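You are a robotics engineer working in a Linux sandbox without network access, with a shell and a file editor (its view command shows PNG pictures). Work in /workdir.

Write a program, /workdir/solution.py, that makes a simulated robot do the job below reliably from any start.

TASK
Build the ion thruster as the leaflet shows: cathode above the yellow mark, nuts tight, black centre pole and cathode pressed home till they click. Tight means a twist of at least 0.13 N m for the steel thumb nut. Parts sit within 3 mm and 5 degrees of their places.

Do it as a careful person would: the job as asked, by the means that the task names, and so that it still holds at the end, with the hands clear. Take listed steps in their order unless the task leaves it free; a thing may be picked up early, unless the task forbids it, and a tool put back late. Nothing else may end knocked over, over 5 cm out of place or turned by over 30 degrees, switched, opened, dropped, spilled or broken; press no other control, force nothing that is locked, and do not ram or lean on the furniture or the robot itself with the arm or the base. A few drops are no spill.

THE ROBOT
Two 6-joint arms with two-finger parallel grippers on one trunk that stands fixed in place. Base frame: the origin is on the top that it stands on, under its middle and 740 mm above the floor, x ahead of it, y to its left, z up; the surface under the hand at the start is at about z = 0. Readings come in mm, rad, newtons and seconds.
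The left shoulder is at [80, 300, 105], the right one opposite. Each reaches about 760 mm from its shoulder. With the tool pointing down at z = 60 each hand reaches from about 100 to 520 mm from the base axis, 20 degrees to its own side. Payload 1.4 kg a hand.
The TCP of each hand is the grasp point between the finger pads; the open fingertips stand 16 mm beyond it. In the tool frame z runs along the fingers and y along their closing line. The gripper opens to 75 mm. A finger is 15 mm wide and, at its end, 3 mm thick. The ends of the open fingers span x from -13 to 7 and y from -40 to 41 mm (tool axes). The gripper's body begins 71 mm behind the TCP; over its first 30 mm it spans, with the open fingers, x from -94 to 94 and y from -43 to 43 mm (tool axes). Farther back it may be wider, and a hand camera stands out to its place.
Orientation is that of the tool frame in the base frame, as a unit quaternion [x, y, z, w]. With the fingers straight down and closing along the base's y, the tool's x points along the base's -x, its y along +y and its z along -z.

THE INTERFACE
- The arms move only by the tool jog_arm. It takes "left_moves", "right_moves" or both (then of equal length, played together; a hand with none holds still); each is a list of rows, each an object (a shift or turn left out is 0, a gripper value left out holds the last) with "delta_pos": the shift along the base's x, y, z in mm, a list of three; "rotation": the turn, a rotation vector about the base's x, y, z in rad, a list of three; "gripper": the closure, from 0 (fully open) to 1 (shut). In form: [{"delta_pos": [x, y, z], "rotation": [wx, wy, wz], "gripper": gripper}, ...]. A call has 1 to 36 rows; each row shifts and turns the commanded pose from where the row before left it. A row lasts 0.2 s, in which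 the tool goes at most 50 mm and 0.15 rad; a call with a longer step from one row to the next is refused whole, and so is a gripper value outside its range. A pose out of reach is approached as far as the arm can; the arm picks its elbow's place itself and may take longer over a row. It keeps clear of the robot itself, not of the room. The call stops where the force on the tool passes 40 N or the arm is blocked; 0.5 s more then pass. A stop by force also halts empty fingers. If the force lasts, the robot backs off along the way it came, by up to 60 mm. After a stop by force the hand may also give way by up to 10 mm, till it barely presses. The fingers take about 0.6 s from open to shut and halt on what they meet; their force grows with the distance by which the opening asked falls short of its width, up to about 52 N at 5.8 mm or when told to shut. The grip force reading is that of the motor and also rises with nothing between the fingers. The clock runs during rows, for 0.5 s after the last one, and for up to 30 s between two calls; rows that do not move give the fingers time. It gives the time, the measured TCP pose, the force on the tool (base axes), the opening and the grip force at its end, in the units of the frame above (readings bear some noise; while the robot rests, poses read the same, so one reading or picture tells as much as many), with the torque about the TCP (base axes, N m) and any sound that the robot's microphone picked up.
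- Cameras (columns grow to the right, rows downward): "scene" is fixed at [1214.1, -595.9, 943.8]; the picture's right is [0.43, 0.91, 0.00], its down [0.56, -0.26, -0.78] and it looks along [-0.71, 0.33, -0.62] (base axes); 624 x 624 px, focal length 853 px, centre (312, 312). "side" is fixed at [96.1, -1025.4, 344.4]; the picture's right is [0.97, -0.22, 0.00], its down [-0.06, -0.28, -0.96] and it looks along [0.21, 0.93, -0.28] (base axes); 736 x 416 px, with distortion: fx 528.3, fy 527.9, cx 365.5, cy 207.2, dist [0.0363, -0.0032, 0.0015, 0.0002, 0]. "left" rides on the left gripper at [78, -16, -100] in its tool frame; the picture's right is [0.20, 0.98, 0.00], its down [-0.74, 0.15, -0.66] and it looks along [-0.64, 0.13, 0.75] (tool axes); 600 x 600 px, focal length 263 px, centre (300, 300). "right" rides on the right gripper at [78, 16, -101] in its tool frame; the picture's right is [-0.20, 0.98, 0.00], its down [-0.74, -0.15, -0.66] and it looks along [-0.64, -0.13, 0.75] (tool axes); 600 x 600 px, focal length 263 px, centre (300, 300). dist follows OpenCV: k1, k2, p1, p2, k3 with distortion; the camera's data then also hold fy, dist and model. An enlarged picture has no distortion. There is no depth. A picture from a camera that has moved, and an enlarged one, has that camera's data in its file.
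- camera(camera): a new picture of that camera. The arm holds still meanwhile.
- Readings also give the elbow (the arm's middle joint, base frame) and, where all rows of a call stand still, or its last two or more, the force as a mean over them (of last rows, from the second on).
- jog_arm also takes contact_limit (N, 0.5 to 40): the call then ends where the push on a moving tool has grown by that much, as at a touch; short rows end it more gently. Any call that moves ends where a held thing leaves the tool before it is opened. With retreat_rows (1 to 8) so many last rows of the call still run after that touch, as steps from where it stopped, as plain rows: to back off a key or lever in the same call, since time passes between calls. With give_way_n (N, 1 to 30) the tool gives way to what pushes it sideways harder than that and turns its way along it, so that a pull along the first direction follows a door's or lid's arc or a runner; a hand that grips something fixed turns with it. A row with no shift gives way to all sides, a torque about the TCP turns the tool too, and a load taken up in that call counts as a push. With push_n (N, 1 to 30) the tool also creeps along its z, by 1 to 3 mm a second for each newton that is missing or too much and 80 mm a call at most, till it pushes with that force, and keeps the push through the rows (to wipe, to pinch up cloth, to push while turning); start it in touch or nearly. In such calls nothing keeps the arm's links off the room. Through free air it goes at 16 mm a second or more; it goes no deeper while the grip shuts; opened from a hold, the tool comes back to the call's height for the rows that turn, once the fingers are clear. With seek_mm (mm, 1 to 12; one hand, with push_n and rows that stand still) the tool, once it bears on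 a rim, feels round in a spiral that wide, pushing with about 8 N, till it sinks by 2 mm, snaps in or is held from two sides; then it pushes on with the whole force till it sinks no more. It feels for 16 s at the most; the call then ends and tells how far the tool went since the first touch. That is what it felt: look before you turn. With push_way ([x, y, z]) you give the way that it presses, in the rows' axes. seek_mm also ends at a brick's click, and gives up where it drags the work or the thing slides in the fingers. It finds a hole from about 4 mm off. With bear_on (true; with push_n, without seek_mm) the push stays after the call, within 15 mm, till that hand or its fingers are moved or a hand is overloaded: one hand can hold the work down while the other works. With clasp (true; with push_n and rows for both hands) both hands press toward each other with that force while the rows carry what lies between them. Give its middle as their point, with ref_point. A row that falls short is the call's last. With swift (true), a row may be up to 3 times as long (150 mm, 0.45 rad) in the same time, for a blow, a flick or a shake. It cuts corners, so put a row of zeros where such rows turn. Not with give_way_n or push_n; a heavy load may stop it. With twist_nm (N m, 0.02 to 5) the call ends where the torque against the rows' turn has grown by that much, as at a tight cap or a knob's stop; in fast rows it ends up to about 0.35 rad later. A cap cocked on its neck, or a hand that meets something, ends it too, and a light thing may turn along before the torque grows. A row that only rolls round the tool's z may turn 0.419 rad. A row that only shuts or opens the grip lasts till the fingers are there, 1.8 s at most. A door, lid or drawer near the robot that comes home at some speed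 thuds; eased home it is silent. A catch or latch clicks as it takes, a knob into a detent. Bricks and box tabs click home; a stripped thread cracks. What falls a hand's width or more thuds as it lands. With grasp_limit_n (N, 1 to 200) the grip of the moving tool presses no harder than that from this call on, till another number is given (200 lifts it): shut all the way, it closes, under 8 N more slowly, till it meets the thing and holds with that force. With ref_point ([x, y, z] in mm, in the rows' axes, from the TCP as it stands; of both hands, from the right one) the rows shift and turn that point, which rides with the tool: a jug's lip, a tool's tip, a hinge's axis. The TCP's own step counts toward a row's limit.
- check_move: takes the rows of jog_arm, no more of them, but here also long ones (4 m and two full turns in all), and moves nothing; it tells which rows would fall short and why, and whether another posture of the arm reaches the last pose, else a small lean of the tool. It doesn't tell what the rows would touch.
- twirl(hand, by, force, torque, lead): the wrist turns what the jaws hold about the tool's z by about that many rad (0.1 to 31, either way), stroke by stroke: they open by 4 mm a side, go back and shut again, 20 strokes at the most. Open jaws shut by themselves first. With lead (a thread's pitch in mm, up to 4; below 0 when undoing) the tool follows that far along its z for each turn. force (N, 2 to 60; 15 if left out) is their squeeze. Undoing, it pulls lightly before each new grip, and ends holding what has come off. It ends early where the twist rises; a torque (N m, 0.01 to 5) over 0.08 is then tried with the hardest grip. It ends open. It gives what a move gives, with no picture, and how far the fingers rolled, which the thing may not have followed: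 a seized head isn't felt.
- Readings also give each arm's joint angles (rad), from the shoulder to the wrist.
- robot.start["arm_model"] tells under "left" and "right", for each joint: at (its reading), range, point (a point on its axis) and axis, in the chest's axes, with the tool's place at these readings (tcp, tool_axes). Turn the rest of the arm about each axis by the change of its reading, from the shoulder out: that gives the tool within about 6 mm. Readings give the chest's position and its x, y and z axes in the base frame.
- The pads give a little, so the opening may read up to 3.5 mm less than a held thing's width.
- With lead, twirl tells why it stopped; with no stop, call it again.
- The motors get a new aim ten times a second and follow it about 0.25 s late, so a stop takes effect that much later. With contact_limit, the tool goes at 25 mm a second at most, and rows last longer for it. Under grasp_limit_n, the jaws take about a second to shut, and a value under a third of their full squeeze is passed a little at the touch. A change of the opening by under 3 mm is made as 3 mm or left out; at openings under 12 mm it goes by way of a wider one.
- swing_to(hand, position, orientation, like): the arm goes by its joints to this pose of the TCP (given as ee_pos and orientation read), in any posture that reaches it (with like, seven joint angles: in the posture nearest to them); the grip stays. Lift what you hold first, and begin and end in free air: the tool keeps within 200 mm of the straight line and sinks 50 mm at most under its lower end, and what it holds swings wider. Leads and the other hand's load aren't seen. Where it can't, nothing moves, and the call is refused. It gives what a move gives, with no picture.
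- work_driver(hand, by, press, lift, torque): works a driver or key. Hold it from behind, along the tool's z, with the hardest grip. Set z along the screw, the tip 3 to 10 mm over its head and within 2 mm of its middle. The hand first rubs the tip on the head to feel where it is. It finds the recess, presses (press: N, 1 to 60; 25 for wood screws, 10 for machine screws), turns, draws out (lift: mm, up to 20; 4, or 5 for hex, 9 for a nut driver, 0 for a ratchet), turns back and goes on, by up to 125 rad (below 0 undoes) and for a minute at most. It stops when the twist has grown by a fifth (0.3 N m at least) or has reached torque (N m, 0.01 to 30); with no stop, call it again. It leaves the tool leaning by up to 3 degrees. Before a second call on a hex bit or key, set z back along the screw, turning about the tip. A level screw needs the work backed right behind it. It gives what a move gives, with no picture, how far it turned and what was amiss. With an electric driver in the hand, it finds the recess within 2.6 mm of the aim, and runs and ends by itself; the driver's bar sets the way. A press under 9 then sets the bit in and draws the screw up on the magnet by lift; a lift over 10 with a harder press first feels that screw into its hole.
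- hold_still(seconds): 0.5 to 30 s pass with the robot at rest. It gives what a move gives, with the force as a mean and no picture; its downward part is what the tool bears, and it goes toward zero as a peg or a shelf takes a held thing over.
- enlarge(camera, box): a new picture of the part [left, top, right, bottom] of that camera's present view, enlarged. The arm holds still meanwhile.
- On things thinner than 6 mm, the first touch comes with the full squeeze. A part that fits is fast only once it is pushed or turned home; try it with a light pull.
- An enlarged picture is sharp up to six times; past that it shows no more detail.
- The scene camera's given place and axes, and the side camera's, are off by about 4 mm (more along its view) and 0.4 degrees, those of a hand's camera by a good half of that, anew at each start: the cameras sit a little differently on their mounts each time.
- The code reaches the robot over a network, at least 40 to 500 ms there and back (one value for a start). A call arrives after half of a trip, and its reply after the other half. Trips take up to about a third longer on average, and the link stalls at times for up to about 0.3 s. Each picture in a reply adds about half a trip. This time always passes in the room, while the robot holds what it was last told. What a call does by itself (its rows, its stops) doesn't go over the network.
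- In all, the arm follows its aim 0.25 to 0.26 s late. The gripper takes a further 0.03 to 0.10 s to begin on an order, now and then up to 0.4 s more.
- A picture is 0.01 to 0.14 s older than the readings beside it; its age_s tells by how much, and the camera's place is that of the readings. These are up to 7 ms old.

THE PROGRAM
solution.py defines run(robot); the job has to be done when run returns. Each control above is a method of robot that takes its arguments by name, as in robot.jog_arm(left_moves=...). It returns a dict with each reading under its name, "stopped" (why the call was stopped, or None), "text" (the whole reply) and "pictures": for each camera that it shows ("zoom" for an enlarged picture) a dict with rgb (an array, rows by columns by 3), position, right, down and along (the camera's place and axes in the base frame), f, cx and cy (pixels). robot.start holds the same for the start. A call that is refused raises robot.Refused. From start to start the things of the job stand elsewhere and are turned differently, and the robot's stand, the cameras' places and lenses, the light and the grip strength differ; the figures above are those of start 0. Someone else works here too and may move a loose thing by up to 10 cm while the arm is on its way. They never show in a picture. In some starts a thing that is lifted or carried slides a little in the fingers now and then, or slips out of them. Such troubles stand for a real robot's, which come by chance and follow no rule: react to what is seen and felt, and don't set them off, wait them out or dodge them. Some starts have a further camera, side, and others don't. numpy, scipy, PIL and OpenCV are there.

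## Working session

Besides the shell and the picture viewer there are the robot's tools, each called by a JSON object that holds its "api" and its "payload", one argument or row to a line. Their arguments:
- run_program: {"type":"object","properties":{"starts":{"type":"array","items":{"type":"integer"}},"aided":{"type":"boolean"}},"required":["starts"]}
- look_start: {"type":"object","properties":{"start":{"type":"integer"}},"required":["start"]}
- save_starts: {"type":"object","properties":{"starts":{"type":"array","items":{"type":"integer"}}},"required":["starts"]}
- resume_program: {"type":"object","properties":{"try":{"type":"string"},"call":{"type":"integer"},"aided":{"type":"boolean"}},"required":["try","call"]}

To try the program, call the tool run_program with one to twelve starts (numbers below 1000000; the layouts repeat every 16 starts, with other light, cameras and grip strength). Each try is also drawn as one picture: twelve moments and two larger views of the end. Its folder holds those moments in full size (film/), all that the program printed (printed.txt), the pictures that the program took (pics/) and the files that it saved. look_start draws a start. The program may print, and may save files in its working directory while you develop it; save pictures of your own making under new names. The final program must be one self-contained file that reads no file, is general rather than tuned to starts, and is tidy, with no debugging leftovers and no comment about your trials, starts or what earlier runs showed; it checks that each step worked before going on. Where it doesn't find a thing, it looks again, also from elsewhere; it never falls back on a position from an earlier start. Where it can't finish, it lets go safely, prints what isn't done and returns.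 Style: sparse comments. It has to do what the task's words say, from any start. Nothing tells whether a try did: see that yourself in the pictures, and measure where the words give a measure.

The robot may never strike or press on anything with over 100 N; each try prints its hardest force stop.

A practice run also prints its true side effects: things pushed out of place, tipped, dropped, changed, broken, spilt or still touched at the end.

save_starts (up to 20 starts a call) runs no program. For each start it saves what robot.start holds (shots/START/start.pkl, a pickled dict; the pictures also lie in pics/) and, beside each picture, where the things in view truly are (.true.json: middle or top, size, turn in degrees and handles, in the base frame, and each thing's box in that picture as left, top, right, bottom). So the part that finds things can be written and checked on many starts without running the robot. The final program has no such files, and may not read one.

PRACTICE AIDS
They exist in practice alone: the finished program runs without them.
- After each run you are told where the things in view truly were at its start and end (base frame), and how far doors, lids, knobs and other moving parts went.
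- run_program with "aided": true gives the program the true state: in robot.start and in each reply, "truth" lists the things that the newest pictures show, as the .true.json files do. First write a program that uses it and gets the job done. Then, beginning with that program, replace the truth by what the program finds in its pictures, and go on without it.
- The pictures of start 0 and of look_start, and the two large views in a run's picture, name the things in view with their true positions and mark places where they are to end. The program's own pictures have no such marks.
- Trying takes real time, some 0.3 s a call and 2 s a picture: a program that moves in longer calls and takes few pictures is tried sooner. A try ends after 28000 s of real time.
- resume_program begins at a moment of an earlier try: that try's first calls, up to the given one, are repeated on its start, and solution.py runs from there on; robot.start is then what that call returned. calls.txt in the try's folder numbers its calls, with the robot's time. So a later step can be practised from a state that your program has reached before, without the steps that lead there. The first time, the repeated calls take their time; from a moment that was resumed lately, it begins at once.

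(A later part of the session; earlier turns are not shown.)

{"api": "run_program", "payload": {
  "starts": [1,2,3,4,6,8,9,11,13,15]
}}

```text
start 1: the program ran to its end; ended at 523 s after 419 calls; force stops 0; side effects: none; picture: runs/025_start1/film.png
truly, at the start (base frame, mm): small coil middle [235.0, 80.0, 23.0], turned -32.0 degrees; ceramic channel middle [418.0, -337.0, 28.0], turned -68.0 degrees; anode ring middle [542.0, -281.0, 13.0], turned -68.0 degrees; large coil middle [171.0, 120.0, 26.0], turned -32.0 degrees; large coil middle [298.0, 40.0, 26.0], turned -32.0 degrees; large coil middle [241.0, 165.0, 26.0], turned -32.0 degrees; large coil middle [309.0, 122.0, 26.0], turned -32.0 degrees; pole plate middle [571.0, -402.0, 16.0], turned -68.0 degrees; steel thumb nut middle [127.0, 56.0, 12.0], turned -32.0 degrees; steel thumb nut middle [171.0, 28.0, 12.0], turned -32.0 degrees; steel thumb nut middle [215.0, 0.0, 12.0], turned -32.0 degrees; steel thumb nut middle [259.0, -28.0, 12.0], turned -32.0 degrees; centre pole middle [445.0, -415.0, 12.0], turned -68.0 degrees; hollow cathode middle [622.0, -289.0, 12.0], turned -14.0 degrees; blue kit tray middle [508.0, -379.0, 6.0], turned -68.0 degrees; cathode holder middle [470.0, -478.0, 16.0], turned -68.0 degrees
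truly, at the end (base frame, mm): small coil middle [392.0, -139.0, 57.0], turned -72.0 degrees; ceramic channel middle [392.0, -140.0, 62.0], turned -37.0 degrees; anode ring middle [392.0, -139.0, 51.0], turned -45.0 degrees; large coil middle [388.0, -193.0, 60.0], turned -32.0 degrees; large coil middle [445.0, -143.0, 60.0], turned -62.0 degrees; large coil middle [338.0, -135.0, 60.0], turned -82.0 degrees; large coil middle [395.0, -85.0, 60.0], turned -41.0 degrees; pole plate middle [392.0, -139.0, 94.0], turned -50.0 degrees; steel thumb nut middle [127.0, 56.0, 12.0], turned -32.0 degrees; steel thumb nut middle [171.0, 28.0, 12.0], turned -32.0 degrees; steel thumb nut middle [215.0, 0.0, 12.0], turned -32.0 degrees; steel thumb nut middle [445.0, -143.0, 99.0], turned 77.0 degrees; centre pole middle [392.0, -139.0, 90.0], turned -28.0 degrees; hollow cathode middle [651.0, -296.0, 8.0], turned 171.0 degrees; blue kit tray middle [508.0, -379.0, 6.0], turned -68.0 degrees; leaflet middle [656.0, 45.0, 133.0], turned -51.0 degrees
1, in g
    try: r = f(self, *a, **k)
             ~^^^^^^^^^^^^^^^
  File "solution.py", line 1903, in tighten
    with suppress(Trouble):
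         ^^^^^^^^
NameError: name 'suppress' is not defined

start 2: the program ran to its end; ended at 537 s after 416 calls; force stops 0; side effects: none; picture: runs/025_start2/film.png
truly, at the start (base frame, mm): small coil middle [245.0, -69.0, 23.0], turned -66.0 degrees; ceramic channel middle [366.0, -485.0, 28.0], turned -83.0 degrees; anode ring middle [501.0, -461.0, 13.0], turned -83.0 degrees; large coil middle [215.0, 0.0, 26.0], turned -66.0 degrees; large coil middle [275.0, -137.0, 26.0], turned -66.0 degrees; large coil middle [297.0, -2.0, 26.0], turned -66.0 degrees; large coil middle [330.0, -75.0, 26.0], turned -66.0 degrees; pole plate middle [498.0, -586.0, 16.0], turned -83.0 degrees; steel thumb nut middle [142.0, -29.0, 12.0], turned -66.0 degrees; steel thumb nut middle [163.0, -76.0, 12.0], turned -66.0 degrees; steel thumb nut middle [184.0, -124.0, 12.0], turned -66.0 degrees; steel thumb nut middle [205.0, -171.0, 12.0], turned -66.0 degrees; centre pole middle [373.0, -567.0, 12.0], turned -83.0 degrees; hollow cathode middle [366.0, -653.0, 12.0], turned 49.0 degrees; cathode holder middle [383.0, -633.0, 16.0], turned -83.0 degrees; blue kit tray middle [443.0, -548.0, 6.0], turned -83.0 degrees
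truly, at the end (base frame, mm): small coil middle [371.0, -285.0, 57.0], turned -112.0 degrees; ceramic channel middle [371.0, -285.0, 62.0], turned -48.0 degrees; anode ring middle [371.0, -286.0, 51.0], turned -58.0 degrees; large coil middle [336.0, -326.0, 60.0], turned -92.0 degrees; large coil middle [412.0, -320.0, 60.0], turned -112.0 degrees; large coil middle [330.0, -250.0, 60.0], turned -142.0 degrees; large coil middle [406.0, -244.0, 60.0], turned -91.0 degrees; pole plate middle [371.0, -285.0, 94.0], turned -85.0 degrees; steel thumb nut middle [142.0, -29.0, 12.0], turned -66.0 degrees; steel thumb nut middle [163.0, -76.0, 12.0], turned -66.0 degrees; steel thumb nut middle [184.0, -124.0, 12.0], turned -66.0 degrees; steel thumb nut middle [412.0, -320.0, 99.0], turned -111.0 degrees; centre pole middle [371.0, -285.0, 90.0], turned -111.0 degrees; hollow cathode middle [366.0, -653.0, 12.0], turned 49.0 degrees; leaflet middle [610.0, -160.0, 133.0], turned -84.0 degrees; blue kit tray middle [443.0, -547.0, 6.0], turned -83.0 degrees
1, in g
    try: r = f(self, *a, **k)
             ~^^^^^^^^^^^^^^^
  File "solution.py", line 1903, in tighten
    with suppress(Trouble):
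         ^^^^^^^^
NameError: name 'suppress' is not defined

start 3: the program ran to its end; ended at 585 s after 341 calls; force stops 0; side effects: ion inner was dropped, not set down; ion channel was dropped, not set down; picture: runs/025_start3/film.png
truly, at the start (base frame, mm): small coil middle [406.0, 188.0, 23.0], turned -92.0 degrees; ceramic channel middle [240.0, -222.0, 28.0], turned -97.0 degrees; anode ring middle [375.0, -233.0, 13.0], turned -97.0 degrees; large coil middle [409.0, 263.0, 26.0], turned -92.0 degrees; large coil middle [403.0, 113.0, 26.0], turned -92.0 degrees; large coil middle [483.0, 225.0, 26.0], turned -92.0 degrees; large coil middle [479.0, 145.0, 26.0], turned -92.0 degrees; pole plate middle [343.0, -352.0, 16.0], turned -97.0 degrees; steel thumb nut middle [331.0, 270.0, 12.0], turned -92.0 degrees; steel thumb nut middle [329.0, 218.0, 12.0], turned -92.0 degrees; steel thumb nut middle [327.0, 166.0, 12.0], turned -92.0 degrees; steel thumb nut middle [325.0, 114.0, 12.0], turned -92.0 degrees; centre pole middle [226.0, -303.0, 12.0], turned -97.0 degrees; hollow cathode middle [272.0, -137.0, 8.0], turned -82.0 degrees; blue kit tray middle [298.0, -302.0, 6.0], turned -97.0 degrees; black kit tray middle [406.0, 188.0, 6.0], turned -92.0 degrees
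truly, at the end (base frame, mm): small coil middle [357.0, -49.0, 57.0], turned 76.0 degrees; ceramic channel middle [145.0, -240.0, 28.0], turned -130.0 degrees; anode ring middle [375.0, -233.0, 13.0], turned -97.0 degrees; large coil middle [409.0, 263.0, 26.0], turned -92.0 degrees; large coil middle [403.0, 113.0, 26.0], turned -92.0 degrees; large coil middle [483.0, 225.0, 26.0], turned -92.0 degrees; large coil middle [479.0, 145.0, 26.0], turned -92.0 degrees; pole plate middle [343.0, -353.0, 16.0], turned -97.0 degrees; steel thumb nut middle [326.0, 268.0, 12.0], turned -97.0 degrees; steel thumb nut middle [308.0, 268.0, 12.0], turned 147.0 degrees; steel thumb nut middle [327.0, 166.0, 12.0], turned -92.0 degrees; steel thumb nut middle [325.0, 114.0, 12.0], turned -92.0 degrees; centre pole middle [226.0, -303.0, 12.0], turned -97.0 degrees; hollow cathode middle [271.0, -146.0, 8.0], turned 74.0 degrees; cathode holder middle [218.0, -371.0, 16.0], turned -97.0 degrees; blue kit tray middle [298.0, -302.0, 6.0], turned -97.0 degrees
FAILED True

start 4: the program ran to its end; ended at 564 s after 441 calls; force stops 0; side effects: none; picture: runs/025_start4/film.png
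truly, at the start (base frame, mm): small coil middle [414.0, 78.0, 23.0], turned -100.0 degrees; ceramic channel middle [333.0, -326.0, 28.0], turned -118.0 degrees; anode ring middle [457.0, -384.0, 13.0], turned -118.0 degrees; large coil middle [427.0, 152.0, 26.0], turned -100.0 degrees; large coil middle [401.0, 4.0, 26.0], turned -100.0 degrees; large coil middle [495.0, 104.0, 26.0], turned -100.0 degrees; large coil middle [481.0, 25.0, 26.0], turned -100.0 degrees; pole plate middle [383.0, -484.0, 16.0], turned -118.0 degrees; steel thumb nut middle [351.0, 168.0, 12.0], turned -100.0 degrees; steel thumb nut middle [342.0, 117.0, 12.0], turned -100.0 degrees; steel thumb nut middle [333.0, 66.0, 12.0], turned -100.0 degrees; steel thumb nut middle [323.0, 15.0, 12.0], turned -100.0 degrees; centre pole middle [292.0, -397.0, 12.0], turned -118.0 degrees; hollow cathode middle [426.0, -337.0, 15.0], turned -116.0 degrees; blue kit tray middle [360.0, -421.0, 6.0], turned -118.0 degrees; cathode holder middle [260.0, -457.0, 16.0], turned -118.0 degrees
truly, at the end (base frame, mm): small coil middle [372.0, -147.0, 57.0], turned -81.0 degrees; ceramic channel middle [373.0, -147.0, 62.0], turned -90.0 degrees; anode ring middle [373.0, -147.0, 51.0], turned -159.0 degrees; large coil middle [333.0, -184.0, 60.0], turned 179.0 degrees; large coil middle [409.0, -186.0, 60.0], turned -153.0 degrees; large coil middle [336.0, -108.0, 60.0], turned -133.0 degrees; large coil middle [412.0, -111.0, 60.0], turned -111.0 degrees; pole plate middle [372.0, -147.0, 94.0], turned -92.0 degrees; steel thumb nut middle [351.0, 168.0, 12.0], turned -100.0 degrees; steel thumb nut middle [342.0, 117.0, 12.0], turned -100.0 degrees; steel thumb nut middle [333.0, 66.0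, 12.0], turned -100.0 degrees; steel thumb nut middle [409.0, -187.0, 99.0], turned -134.0 degrees; centre pole middle [373.0, -147.0, 90.0], turned -69.0 degrees; hollow cathode middle [496.0, -395.0, 12.0], turned -29.0 degrees; blue kit tray middle [360.0, -421.0, 6.0], turned -118.0 degrees; leaflet middle [694.0, -203.0, 133.0], turned -95.0 degrees
1, in g
    try: r = f(self, *a, **k)
             ~^^^^^^^^^^^^^^^
  File "solution.py", line 1903, in tighten
    with suppress(Trouble):
         ^^^^^^^^
NameError: name 'suppress' is not defined

start 6: the program ran to its end; ended at 1249 s after 705 calls; force stops 0; side effects: none; picture: runs/025_start6/film.png
truly, at the start (base frame, mm): small coil middle [363.0, 59.0, 23.0], turned -97.0 degrees; ceramic channel middle [267.0, -377.0, 28.0], turned -80.0 degrees; anode ring middle [400.0, -348.0, 13.0], turned -80.0 degrees; large coil middle [371.0, 133.0, 26.0], turned -97.0 degrees; large coil middle [354.0, -16.0, 26.0], turned -97.0 degrees; large coil middle [442.0, 90.0, 26.0], turned -97.0 degrees; large coil middle [432.0, 10.0, 26.0], turned -97.0 degrees; pole plate middle [403.0, -472.0, 16.0], turned -80.0 degrees; steel thumb nut middle [294.0, 145.0, 12.0], turned -97.0 degrees; steel thumb nut middle [288.0, 93.0, 12.0], turned -97.0 degrees; steel thumb nut middle [282.0, 42.0, 12.0], turned -97.0 degrees; steel thumb nut middle [276.0, -10.0, 12.0], turned -97.0 degrees; centre pole middle [277.0, -458.0, 12.0], turned -80.0 degrees; hollow cathode middle [143.0, -378.0, 8.0], turned -8.0 degrees; blue kit tray middle [346.0, -436.0, 6.0], turned -80.0 degrees; leaflet middle [642.0, -216.0, 133.0], turned -96.0 degrees
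truly, at the end (base frame, mm): small coil middle [325.0, -154.0, 57.0], turned -50.0 degrees; ceramic channel middle [325.0, -155.0, 62.0], turned -33.0 degrees; anode ring middle [325.0, -155.0, 51.0], turned -67.0 degrees; large coil middle [286.0, -191.0, 60.0], turned -119.0 degrees; large coil middle [362.0, -194.0, 60.0], turned -151.0 degrees; large coil middle [289.0, -115.0, 60.0], turned -130.0 degrees; large coil middle [365.0, -119.0, 60.0], turned -109.0 degrees; pole plate middle [325.0, -155.0, 94.0], turned -92.0 degrees; steel thumb nut middle [294.0, 145.0, 12.0], turned -97.0 degrees; steel thumb nut middle [288.0, 93.0, 12.0], turned -97.0 degrees; steel thumb nut middle [362.0, -194.0, 99.0], turned -129.0 degrees; steel thumb nut middle [192.0, -528.0, 9.0], turned 1.0 degrees; centre pole middle [326.0, -155.0, 90.0], turned -159.0 degrees; hollow cathode middle [113.0, -356.0, 8.0], turned -36.0 degrees; blue kit tray middle [346.0, -437.0, 6.0], turned -80.0 degrees; leaflet middle [642.0, -216.0, 133.0], turned -96.0 degrees
1, in g
    try: r = f(self, *a, **k)
             ~^^^^^^^^^^^^^^^
  File "solution.py", line 1903, in tighten
    with suppress(Trouble):
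         ^^^^^^^^
NameError: name 'suppress' is not defined

start 8: the program ran to its end; ended at 957 s after 502 calls; force stops 0; side effects: none; picture: runs/025_start8/film.png
truly, at the start (base frame, mm): small coil middle [290.0, 224.0, 23.0], turned -79.0 degrees; ceramic channel middle [256.0, -286.0, 28.0], turned -64.0 degrees; anode ring middle [375.0, -220.0, 13.0], turned -64.0 degrees; large coil middle [276.0, 298.0, 26.0], turned -79.0 degrees; large coil middle [303.0, 150.0, 26.0], turned -79.0 degrees; large coil middle [356.0, 277.0, 26.0], turned -79.0 degrees; large coil middle [371.0, 198.0, 26.0], turned -79.0 degrees; pole plate middle [413.0, -339.0, 16.0], turned -64.0 degrees; steel thumb nut middle [199.0, 287.0, 12.0], turned -79.0 degrees; steel thumb nut middle [208.0, 235.0, 12.0], turned -79.0 degrees; steel thumb nut middle [218.0, 184.0, 12.0], turned -79.0 degrees; steel thumb nut middle [227.0, 133.0, 12.0], turned -79.0 degrees; centre pole middle [288.0, -361.0, 12.0], turned -64.0 degrees; hollow cathode middle [177.0, -94.0, 8.0], turned -168.0 degrees; blue kit tray middle [348.0, -320.0, 6.0], turned -64.0 degrees; black kit tray middle [290.0, 224.0, 6.0], turned -79.0 degrees
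truly, at the end (base frame, mm): small coil middle [357.0, -52.0, 57.0], turned -113.0 degrees; ceramic channel middle [357.0, -51.0, 62.0], turned -26.0 degrees; anode ring middle [358.0, -51.0, 51.0], turned 63.0 degrees; large coil middle [317.0, -87.0, 60.0], turned 167.0 degrees; large coil middle [392.0, -92.0, 60.0], turned -163.0 degrees; large coil middle [321.0, -12.0, 60.0], turned 69.0 degrees; large coil middle [397.0, -15.0, 60.0], turned 98.0 degrees; pole plate middle [357.0, -51.0, 94.0], turned -93.0 degrees; steel thumb nut middle [199.0, 286.0, 12.0], turned -79.0 degrees; steel thumb nut middle [208.0, 235.0, 12.0], turned -79.0 degrees; steel thumb nut middle [218.0, 184.0, 12.0], turned -79.0 degrees; steel thumb nut middle [393.0, -92.0, 99.0], turned -112.0 degrees; centre pole middle [357.0, -52.0, 90.0], turned -7.0 degrees; hollow cathode middle [177.0, -94.0, 8.0], turned -168.0 degrees; blue kit tray middle [348.0, -320.0, 6.0], turned -64.0 degrees; leaflet middle [679.0, -62.0, 133.0], turned -97.0 degrees
1, in g
    try: r = f(self, *a, **k)
             ~^^^^^^^^^^^^^^^
  File "solution.py", line 1903, in tighten
    with suppress(Trouble):
         ^^^^^^^^
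NameError: name 'suppress' is not defined

start 9: the program ran to its end; ended at 569 s after 397 calls; force stops 0; side effects: none; picture: runs/025_start9/film.png
truly, at the start (base frame, mm): small coil middle [319.0, 196.0, 23.0], turned -87.0 degrees; ceramic channel middle [247.0, -230.0, 28.0], turned -90.0 degrees; anode ring middle [383.0, -224.0, 13.0], turned -90.0 degrees; large coil middle [316.0, 271.0, 26.0], turned -87.0 degrees; large coil middle [322.0, 121.0, 26.0], turned -87.0 degrees; large coil middle [392.0, 239.0, 26.0], turned -87.0 degrees; large coil middle [396.0, 159.0, 26.0], turned -87.0 degrees; pole plate middle [365.0, -347.0, 16.0], turned -90.0 degrees; steel thumb nut middle [238.0, 270.0, 12.0], turned -87.0 degrees; steel thumb nut middle [240.0, 218.0, 12.0], turned -87.0 degrees; steel thumb nut middle [242.0, 166.0, 12.0], turned -87.0 degrees; steel thumb nut middle [245.0, 114.0, 12.0], turned -87.0 degrees; centre pole middle [243.0, -312.0, 12.0], turned -90.0 degrees; hollow cathode middle [364.0, -158.0, 17.0], turned 100.0 degrees; blue kit tray middle [315.0, -302.0, 6.0], turned -90.0 degrees; black kit tray middle [319.0, 196.0, 6.0], turned -87.0 degrees
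truly, at the end (base frame, mm): small coil middle [315.0, -53.0, 57.0], turned -112.0 degrees; ceramic channel middle [316.0, -53.0, 62.0], turned -68.0 degrees; anode ring middle [316.0, -53.0, 51.0], turned -59.0 degrees; large coil middle [316.0, 275.0, 26.0], turned -87.0 degrees; large coil middle [192.0, -121.0, 14.0], turned 124.0 degrees; large coil middle [393.0, 243.0, 26.0], turned -88.0 degrees; large coil middle [396.0, 163.0, 26.0], turned -87.0 degrees; pole plate middle [365.0, -347.0, 16.0], turned -90.0 degrees; steel thumb nut middle [238.0, 277.0, 12.0], turned -87.0 degrees; steel thumb nut middle [241.0, 225.0, 12.0], turned -87.0 degrees; steel thumb nut middle [242.0, 173.0, 12.0], turned -88.0 degrees; steel thumb nut middle [245.0, 121.0, 12.0], turned -88.0 degrees; centre pole middle [315.0, -53.0, 90.0], turned -47.0 degrees; hollow cathode middle [363.0, -158.0, 17.0], turned 163.0 degrees; cathode holder middle [242.0, -380.0, 16.0], turned -90.0 degrees; blue kit tray middle [315.0, -302.0, 6.0], turned -90.0 degrees
FAILED True

start 11: the program ran to its end; ended at 988 s after 599 calls; force stops 0; side effects: none; picture: runs/025_start11/film.png
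truly, at the start (base frame, mm): small coil middle [305.0, 36.0, 23.0], turned -118.0 degrees; ceramic channel middle [223.0, -414.0, 28.0], turned -111.0 degrees; anode ring middle [352.0, -457.0, 13.0], turned -111.0 degrees; large coil middle [341.0, 102.0, 26.0], turned -118.0 degrees; large coil middle [269.0, -30.0, 26.0], turned -118.0 degrees; large coil middle [390.0, 36.0, 26.0], turned -118.0 degrees; large coil middle [352.0, -35.0, 26.0], turned -118.0 degrees; pole plate middle [291.0, -566.0, 16.0], turned -111.0 degrees; steel thumb nut middle [273.0, 142.0, 12.0], turned -118.0 degrees; steel thumb nut middle [249.0, 96.0, 12.0], turned -118.0 degrees; steel thumb nut middle [224.0, 50.0, 12.0], turned -118.0 degrees; steel thumb nut middle [199.0, 4.0, 12.0], turned -118.0 degrees; centre pole middle [190.0, -489.0, 12.0], turned -111.0 degrees; hollow cathode middle [369.0, -501.0, 12.0], turned 161.0 degrees; cathode holder middle [165.0, -552.0, 16.0], turned -111.0 degrees; blue kit tray middle [261.0, -505.0, 6.0], turned -111.0 degrees
truly, at the end (base frame, mm): small coil middle [334.0, -236.0, 57.0], turned -27.0 degrees; ceramic channel middle [335.0, -236.0, 62.0], turned 140.0 degrees; anode ring middle [335.0, -236.0, 51.0], turned -69.0 degrees; large coil middle [294.0, -273.0, 60.0], turned -151.0 degrees; large coil middle [374.0, -200.0, 60.0], turned -151.0 degrees; large coil middle [298.0, -196.0, 60.0], turned 179.0 degrees; large coil middle [370.0, -276.0, 60.0], turned -162.0 degrees; pole plate middle [334.0, -236.0, 94.0], turned -93.0 degrees; steel thumb nut middle [278.0, 144.0, 12.0], turned -118.0 degrees; steel thumb nut middle [253.0, 98.0, 12.0], turned -118.0 degrees; steel thumb nut middle [228.0, 53.0,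 12.0], turned -118.0 degrees; steel thumb nut middle [371.0, -276.0, 99.0], turned -179.0 degrees; centre pole middle [334.0, -236.0, 90.0], turned 20.0 degrees; hollow cathode middle [366.0, -501.0, 12.0], turned 0.0 degrees; leaflet middle [624.0, -381.0, 133.0], turned -80.0 degrees; blue kit tray middle [261.0, -505.0, 6.0], turned -111.0 degrees
1, in g
    try: r = f(self, *a, **k)
             ~^^^^^^^^^^^^^^^
  File "solution.py", line 1903, in tighten
    with suppress(Trouble):
         ^^^^^^^^
NameError: name 'suppress' is not defined

start 13: the program ran to its end; ended at 943 s after 539 calls; force stops 0; side effects: none; picture: runs/025_start13/film.png
truly, at the start (base frame, mm): small coil middle [416.0, 160.0, 23.0], turned -86.0 degrees; ceramic channel middle [295.0, -308.0, 28.0], turned -89.0 degrees; anode ring middle [431.0, -301.0, 13.0], turned -89.0 degrees; large coil middle [412.0, 234.0, 26.0], turned -86.0 degrees; large coil middle [421.0, 85.0, 26.0], turned -86.0 degrees; large coil middle [489.0, 204.0, 26.0], turned -86.0 degrees; large coil middle [494.0, 124.0, 26.0], turned -86.0 degrees; pole plate middle [414.0, -424.0, 16.0], turned -89.0 degrees; steel thumb nut middle [334.0, 233.0, 12.0], turned -86.0 degrees; steel thumb nut middle [337.0, 181.0, 12.0], turned -86.0 degrees; steel thumb nut middle [340.0, 129.0, 12.0], turned -86.0 degrees; steel thumb nut middle [344.0, 77.0, 12.0], turned -86.0 degrees; centre pole middle [292.0, -390.0, 12.0], turned -89.0 degrees; hollow cathode middle [246.0, -179.0, 8.0], turned 65.0 degrees; blue kit tray middle [364.0, -379.0, 6.0], turned -89.0 degrees; black kit tray middle [416.0, 160.0, 6.0], turned -86.0 degrees
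truly, at the end (base frame, mm): small coil middle [387.0, -103.0, 57.0], turned -72.0 degrees; ceramic channel middle [388.0, -103.0, 62.0], turned -58.0 degrees; anode ring middle [388.0, -104.0, 51.0], turned -178.0 degrees; large coil middle [350.0, -142.0, 60.0], turned -175.0 degrees; large coil middle [426.0, -140.0, 60.0], turned -144.0 degrees; large coil middle [348.0, -66.0, 60.0], turned -123.0 degrees; large coil middle [424.0, -64.0, 60.0], turned -174.0 degrees; pole plate middle [387.0, -103.0, 94.0], turned -89.0 degrees; steel thumb nut middle [334.0, 233.0, 12.0], turned -86.0 degrees; steel thumb nut middle [337.0, 181.0, 12.0], turned -86.0 degrees; steel thumb nut middle [340.0, 129.0, 12.0], turned -86.0 degrees; steel thumb nut middle [426.0, -140.0, 99.0], turned -115.0 degrees; centre pole middle [387.0, -103.0, 90.0], turned -133.0 degrees; hollow cathode middle [246.0, -179.0, 8.0], turned 65.0 degrees; blue kit tray middle [364.0, -379.0, 6.0], turned -89.0 degrees; leaflet middle [726.0, -90.0, 133.0], turned -90.0 degrees
1, in g
    try: r = f(self, *a, **k)
             ~^^^^^^^^^^^^^^^
  File "solution.py", line 1903, in tighten
    with suppress(Trouble):
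         ^^^^^^^^
NameError: name 'suppress' is not defined

start 15: the program ran to its end; ended at 1231 s after 775 calls; force stops 0; side effects: none; picture: runs/025_start15/film.png
truly, at the start (base frame, mm): small coil middle [376.0, 96.0, 23.0], turned -111.0 degrees; ceramic channel middle [235.0, -278.0, 28.0], turned -109.0 degrees; anode ring middle [366.0, -317.0, 13.0], turned -109.0 degrees; large coil middle [402.0, 166.0, 26.0], turned -111.0 degrees; large coil middle [349.0, 25.0, 26.0], turned -111.0 degrees; large coil middle [460.0, 107.0, 26.0], turned -111.0 degrees; large coil middle [432.0, 32.0, 26.0], turned -111.0 degrees; pole plate middle [309.0, -427.0, 16.0], turned -109.0 degrees; steel thumb nut middle [331.0, 196.0, 12.0], turned -111.0 degrees; steel thumb nut middle [312.0, 147.0, 12.0], turned -111.0 degrees; steel thumb nut middle [294.0, 99.0, 12.0], turned -111.0 degrees; steel thumb nut middle [275.0, 50.0, 12.0], turned -111.0 degrees; centre pole middle [205.0, -354.0, 12.0], turned -109.0 degrees; hollow cathode middle [167.0, -394.0, 12.0], turned -90.0 degrees; blue kit tray middle [276.0, -368.0, 6.0], turned -109.0 degrees; black kit tray middle [376.0, 96.0, 6.0], turned -111.0 degrees
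truly, at the end (base frame, mm): small coil middle [375.0, -145.0, 57.0], turned 2.0 degrees; ceramic channel middle [375.0, -145.0, 62.0], turned -88.0 degrees; anode ring middle [375.0, -145.0, 51.0], turned -165.0 degrees; large coil middle [334.0, -179.0, 60.0], turned -88.0 degrees; large coil middle [409.0, -187.0, 60.0], turned 178.0 degrees; large coil middle [341.0, -103.0, 60.0], turned -136.0 degrees; large coil middle [417.0, -111.0, 60.0], turned -122.0 degrees; pole plate middle [375.0, -145.0, 94.0], turned -96.0 degrees; steel thumb nut middle [331.0, 196.0, 12.0], turned -111.0 degrees; steel thumb nut middle [312.0, 147.0, 12.0], turned -111.0 degrees; steel thumb nut middle [409.0, -187.0, 99.0], turned -142.0 degrees; steel thumb nut middle [365.0, 203.0, 13.0], turned 73.0 degrees; centre pole middle [375.0, -145.0, 90.0], turned -55.0 degrees; hollow cathode middle [167.0, -394.0, 12.0], turned -90.0 degrees; blue kit tray middle [276.0, -368.0, 6.0], turned -109.0 degrees; leaflet middle [669.0, -159.0, 133.0], turned -96.0 degrees
1, in g
    try: r = f(self, *a, **k)
             ~^^^^^^^^^^^^^^^
  File "solution.py", line 1903, in tighten
    with suppress(Trouble):
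         ^^^^^^^^
NameError: name 'suppress' is not defined
```

```bash
cd /workdir && ls src && wc -l src/* && cat build.sh && sed -n 1,40p src/a_geometry.py
```

```text
a_geometry.py
b_shapes.py
c_vision.py
d_arm.py
e_finding.py
f_world.py
g_planning.py
h_building.py
  266 src/a_geometry.py
  137 src/b_shapes.py
  208 src/c_vision.py
  218 src/d_arm.py
  217 src/e_finding.py
  207 src/f_world.py
  194 src/g_planning.py
  513 src/h_building.py
 1960 total
#!/bin/bash
# ./build.sh        final program;  ./build.sh dev [extra.py] [state.bin]   with the hooks (and an experiment)
cd /workdir
cat src/*.py > solution.py
if [ "$1" = dev ]; then cat dev/hooks.py >> solution.py; [ -n "$3" ] && echo "STATE = '$(base64 -w0 $3)'" >> solution.py; [ -n "$2" ] && cat "$2" >> solution.py; fi
python -c "import ast;ast.parse(open('/workdir/solution.py').read())" && wc -lc solution.py
"""Builds the ion thruster. Lengths are in mm, angles in rad, poses are 4x4 matrices."""
from copy import copy
from functools import cache, cached_property
from itertools import cycle, islice, product

import cv2
import numpy as np
from numpy.linalg import inv, norm
from scipy.spatial import ConvexHull
from scipy.spatial.transform import Rotation

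DEG = np.pi / 180
UP = np.array([0.0, 0.0, 1.0])
DOWN = np.diag([-1.0, 1.0, -1.0, 1.0])
CORNERS = ((1, 1), (-1, 1), (-1, -1), (1, -1))


class Trouble(Exception):
    """A step did not work."""


class Lost(Trouble):
    def __init__(self, part, how):
        super().__init__(f"the {part.kind.name} {how}")
        self.part = part


# ---------------------------------------------------------------- geometry

def frame(R=np.eye(3), p=(0, 0, 0)):
    T = np.zeros(np.broadcast_shapes(np.shape(R)[:-2], np.shape(p)[:-1]) + (4, 4))
    T[..., :3, :3], T[..., :3, 3], T[..., 3, 3] = R, p, 1
    return T


def vector(*parts):
    return np.stack(np.broadcast_arrays(*parts), -1).astype(float)


def shift(x, y, z):
```

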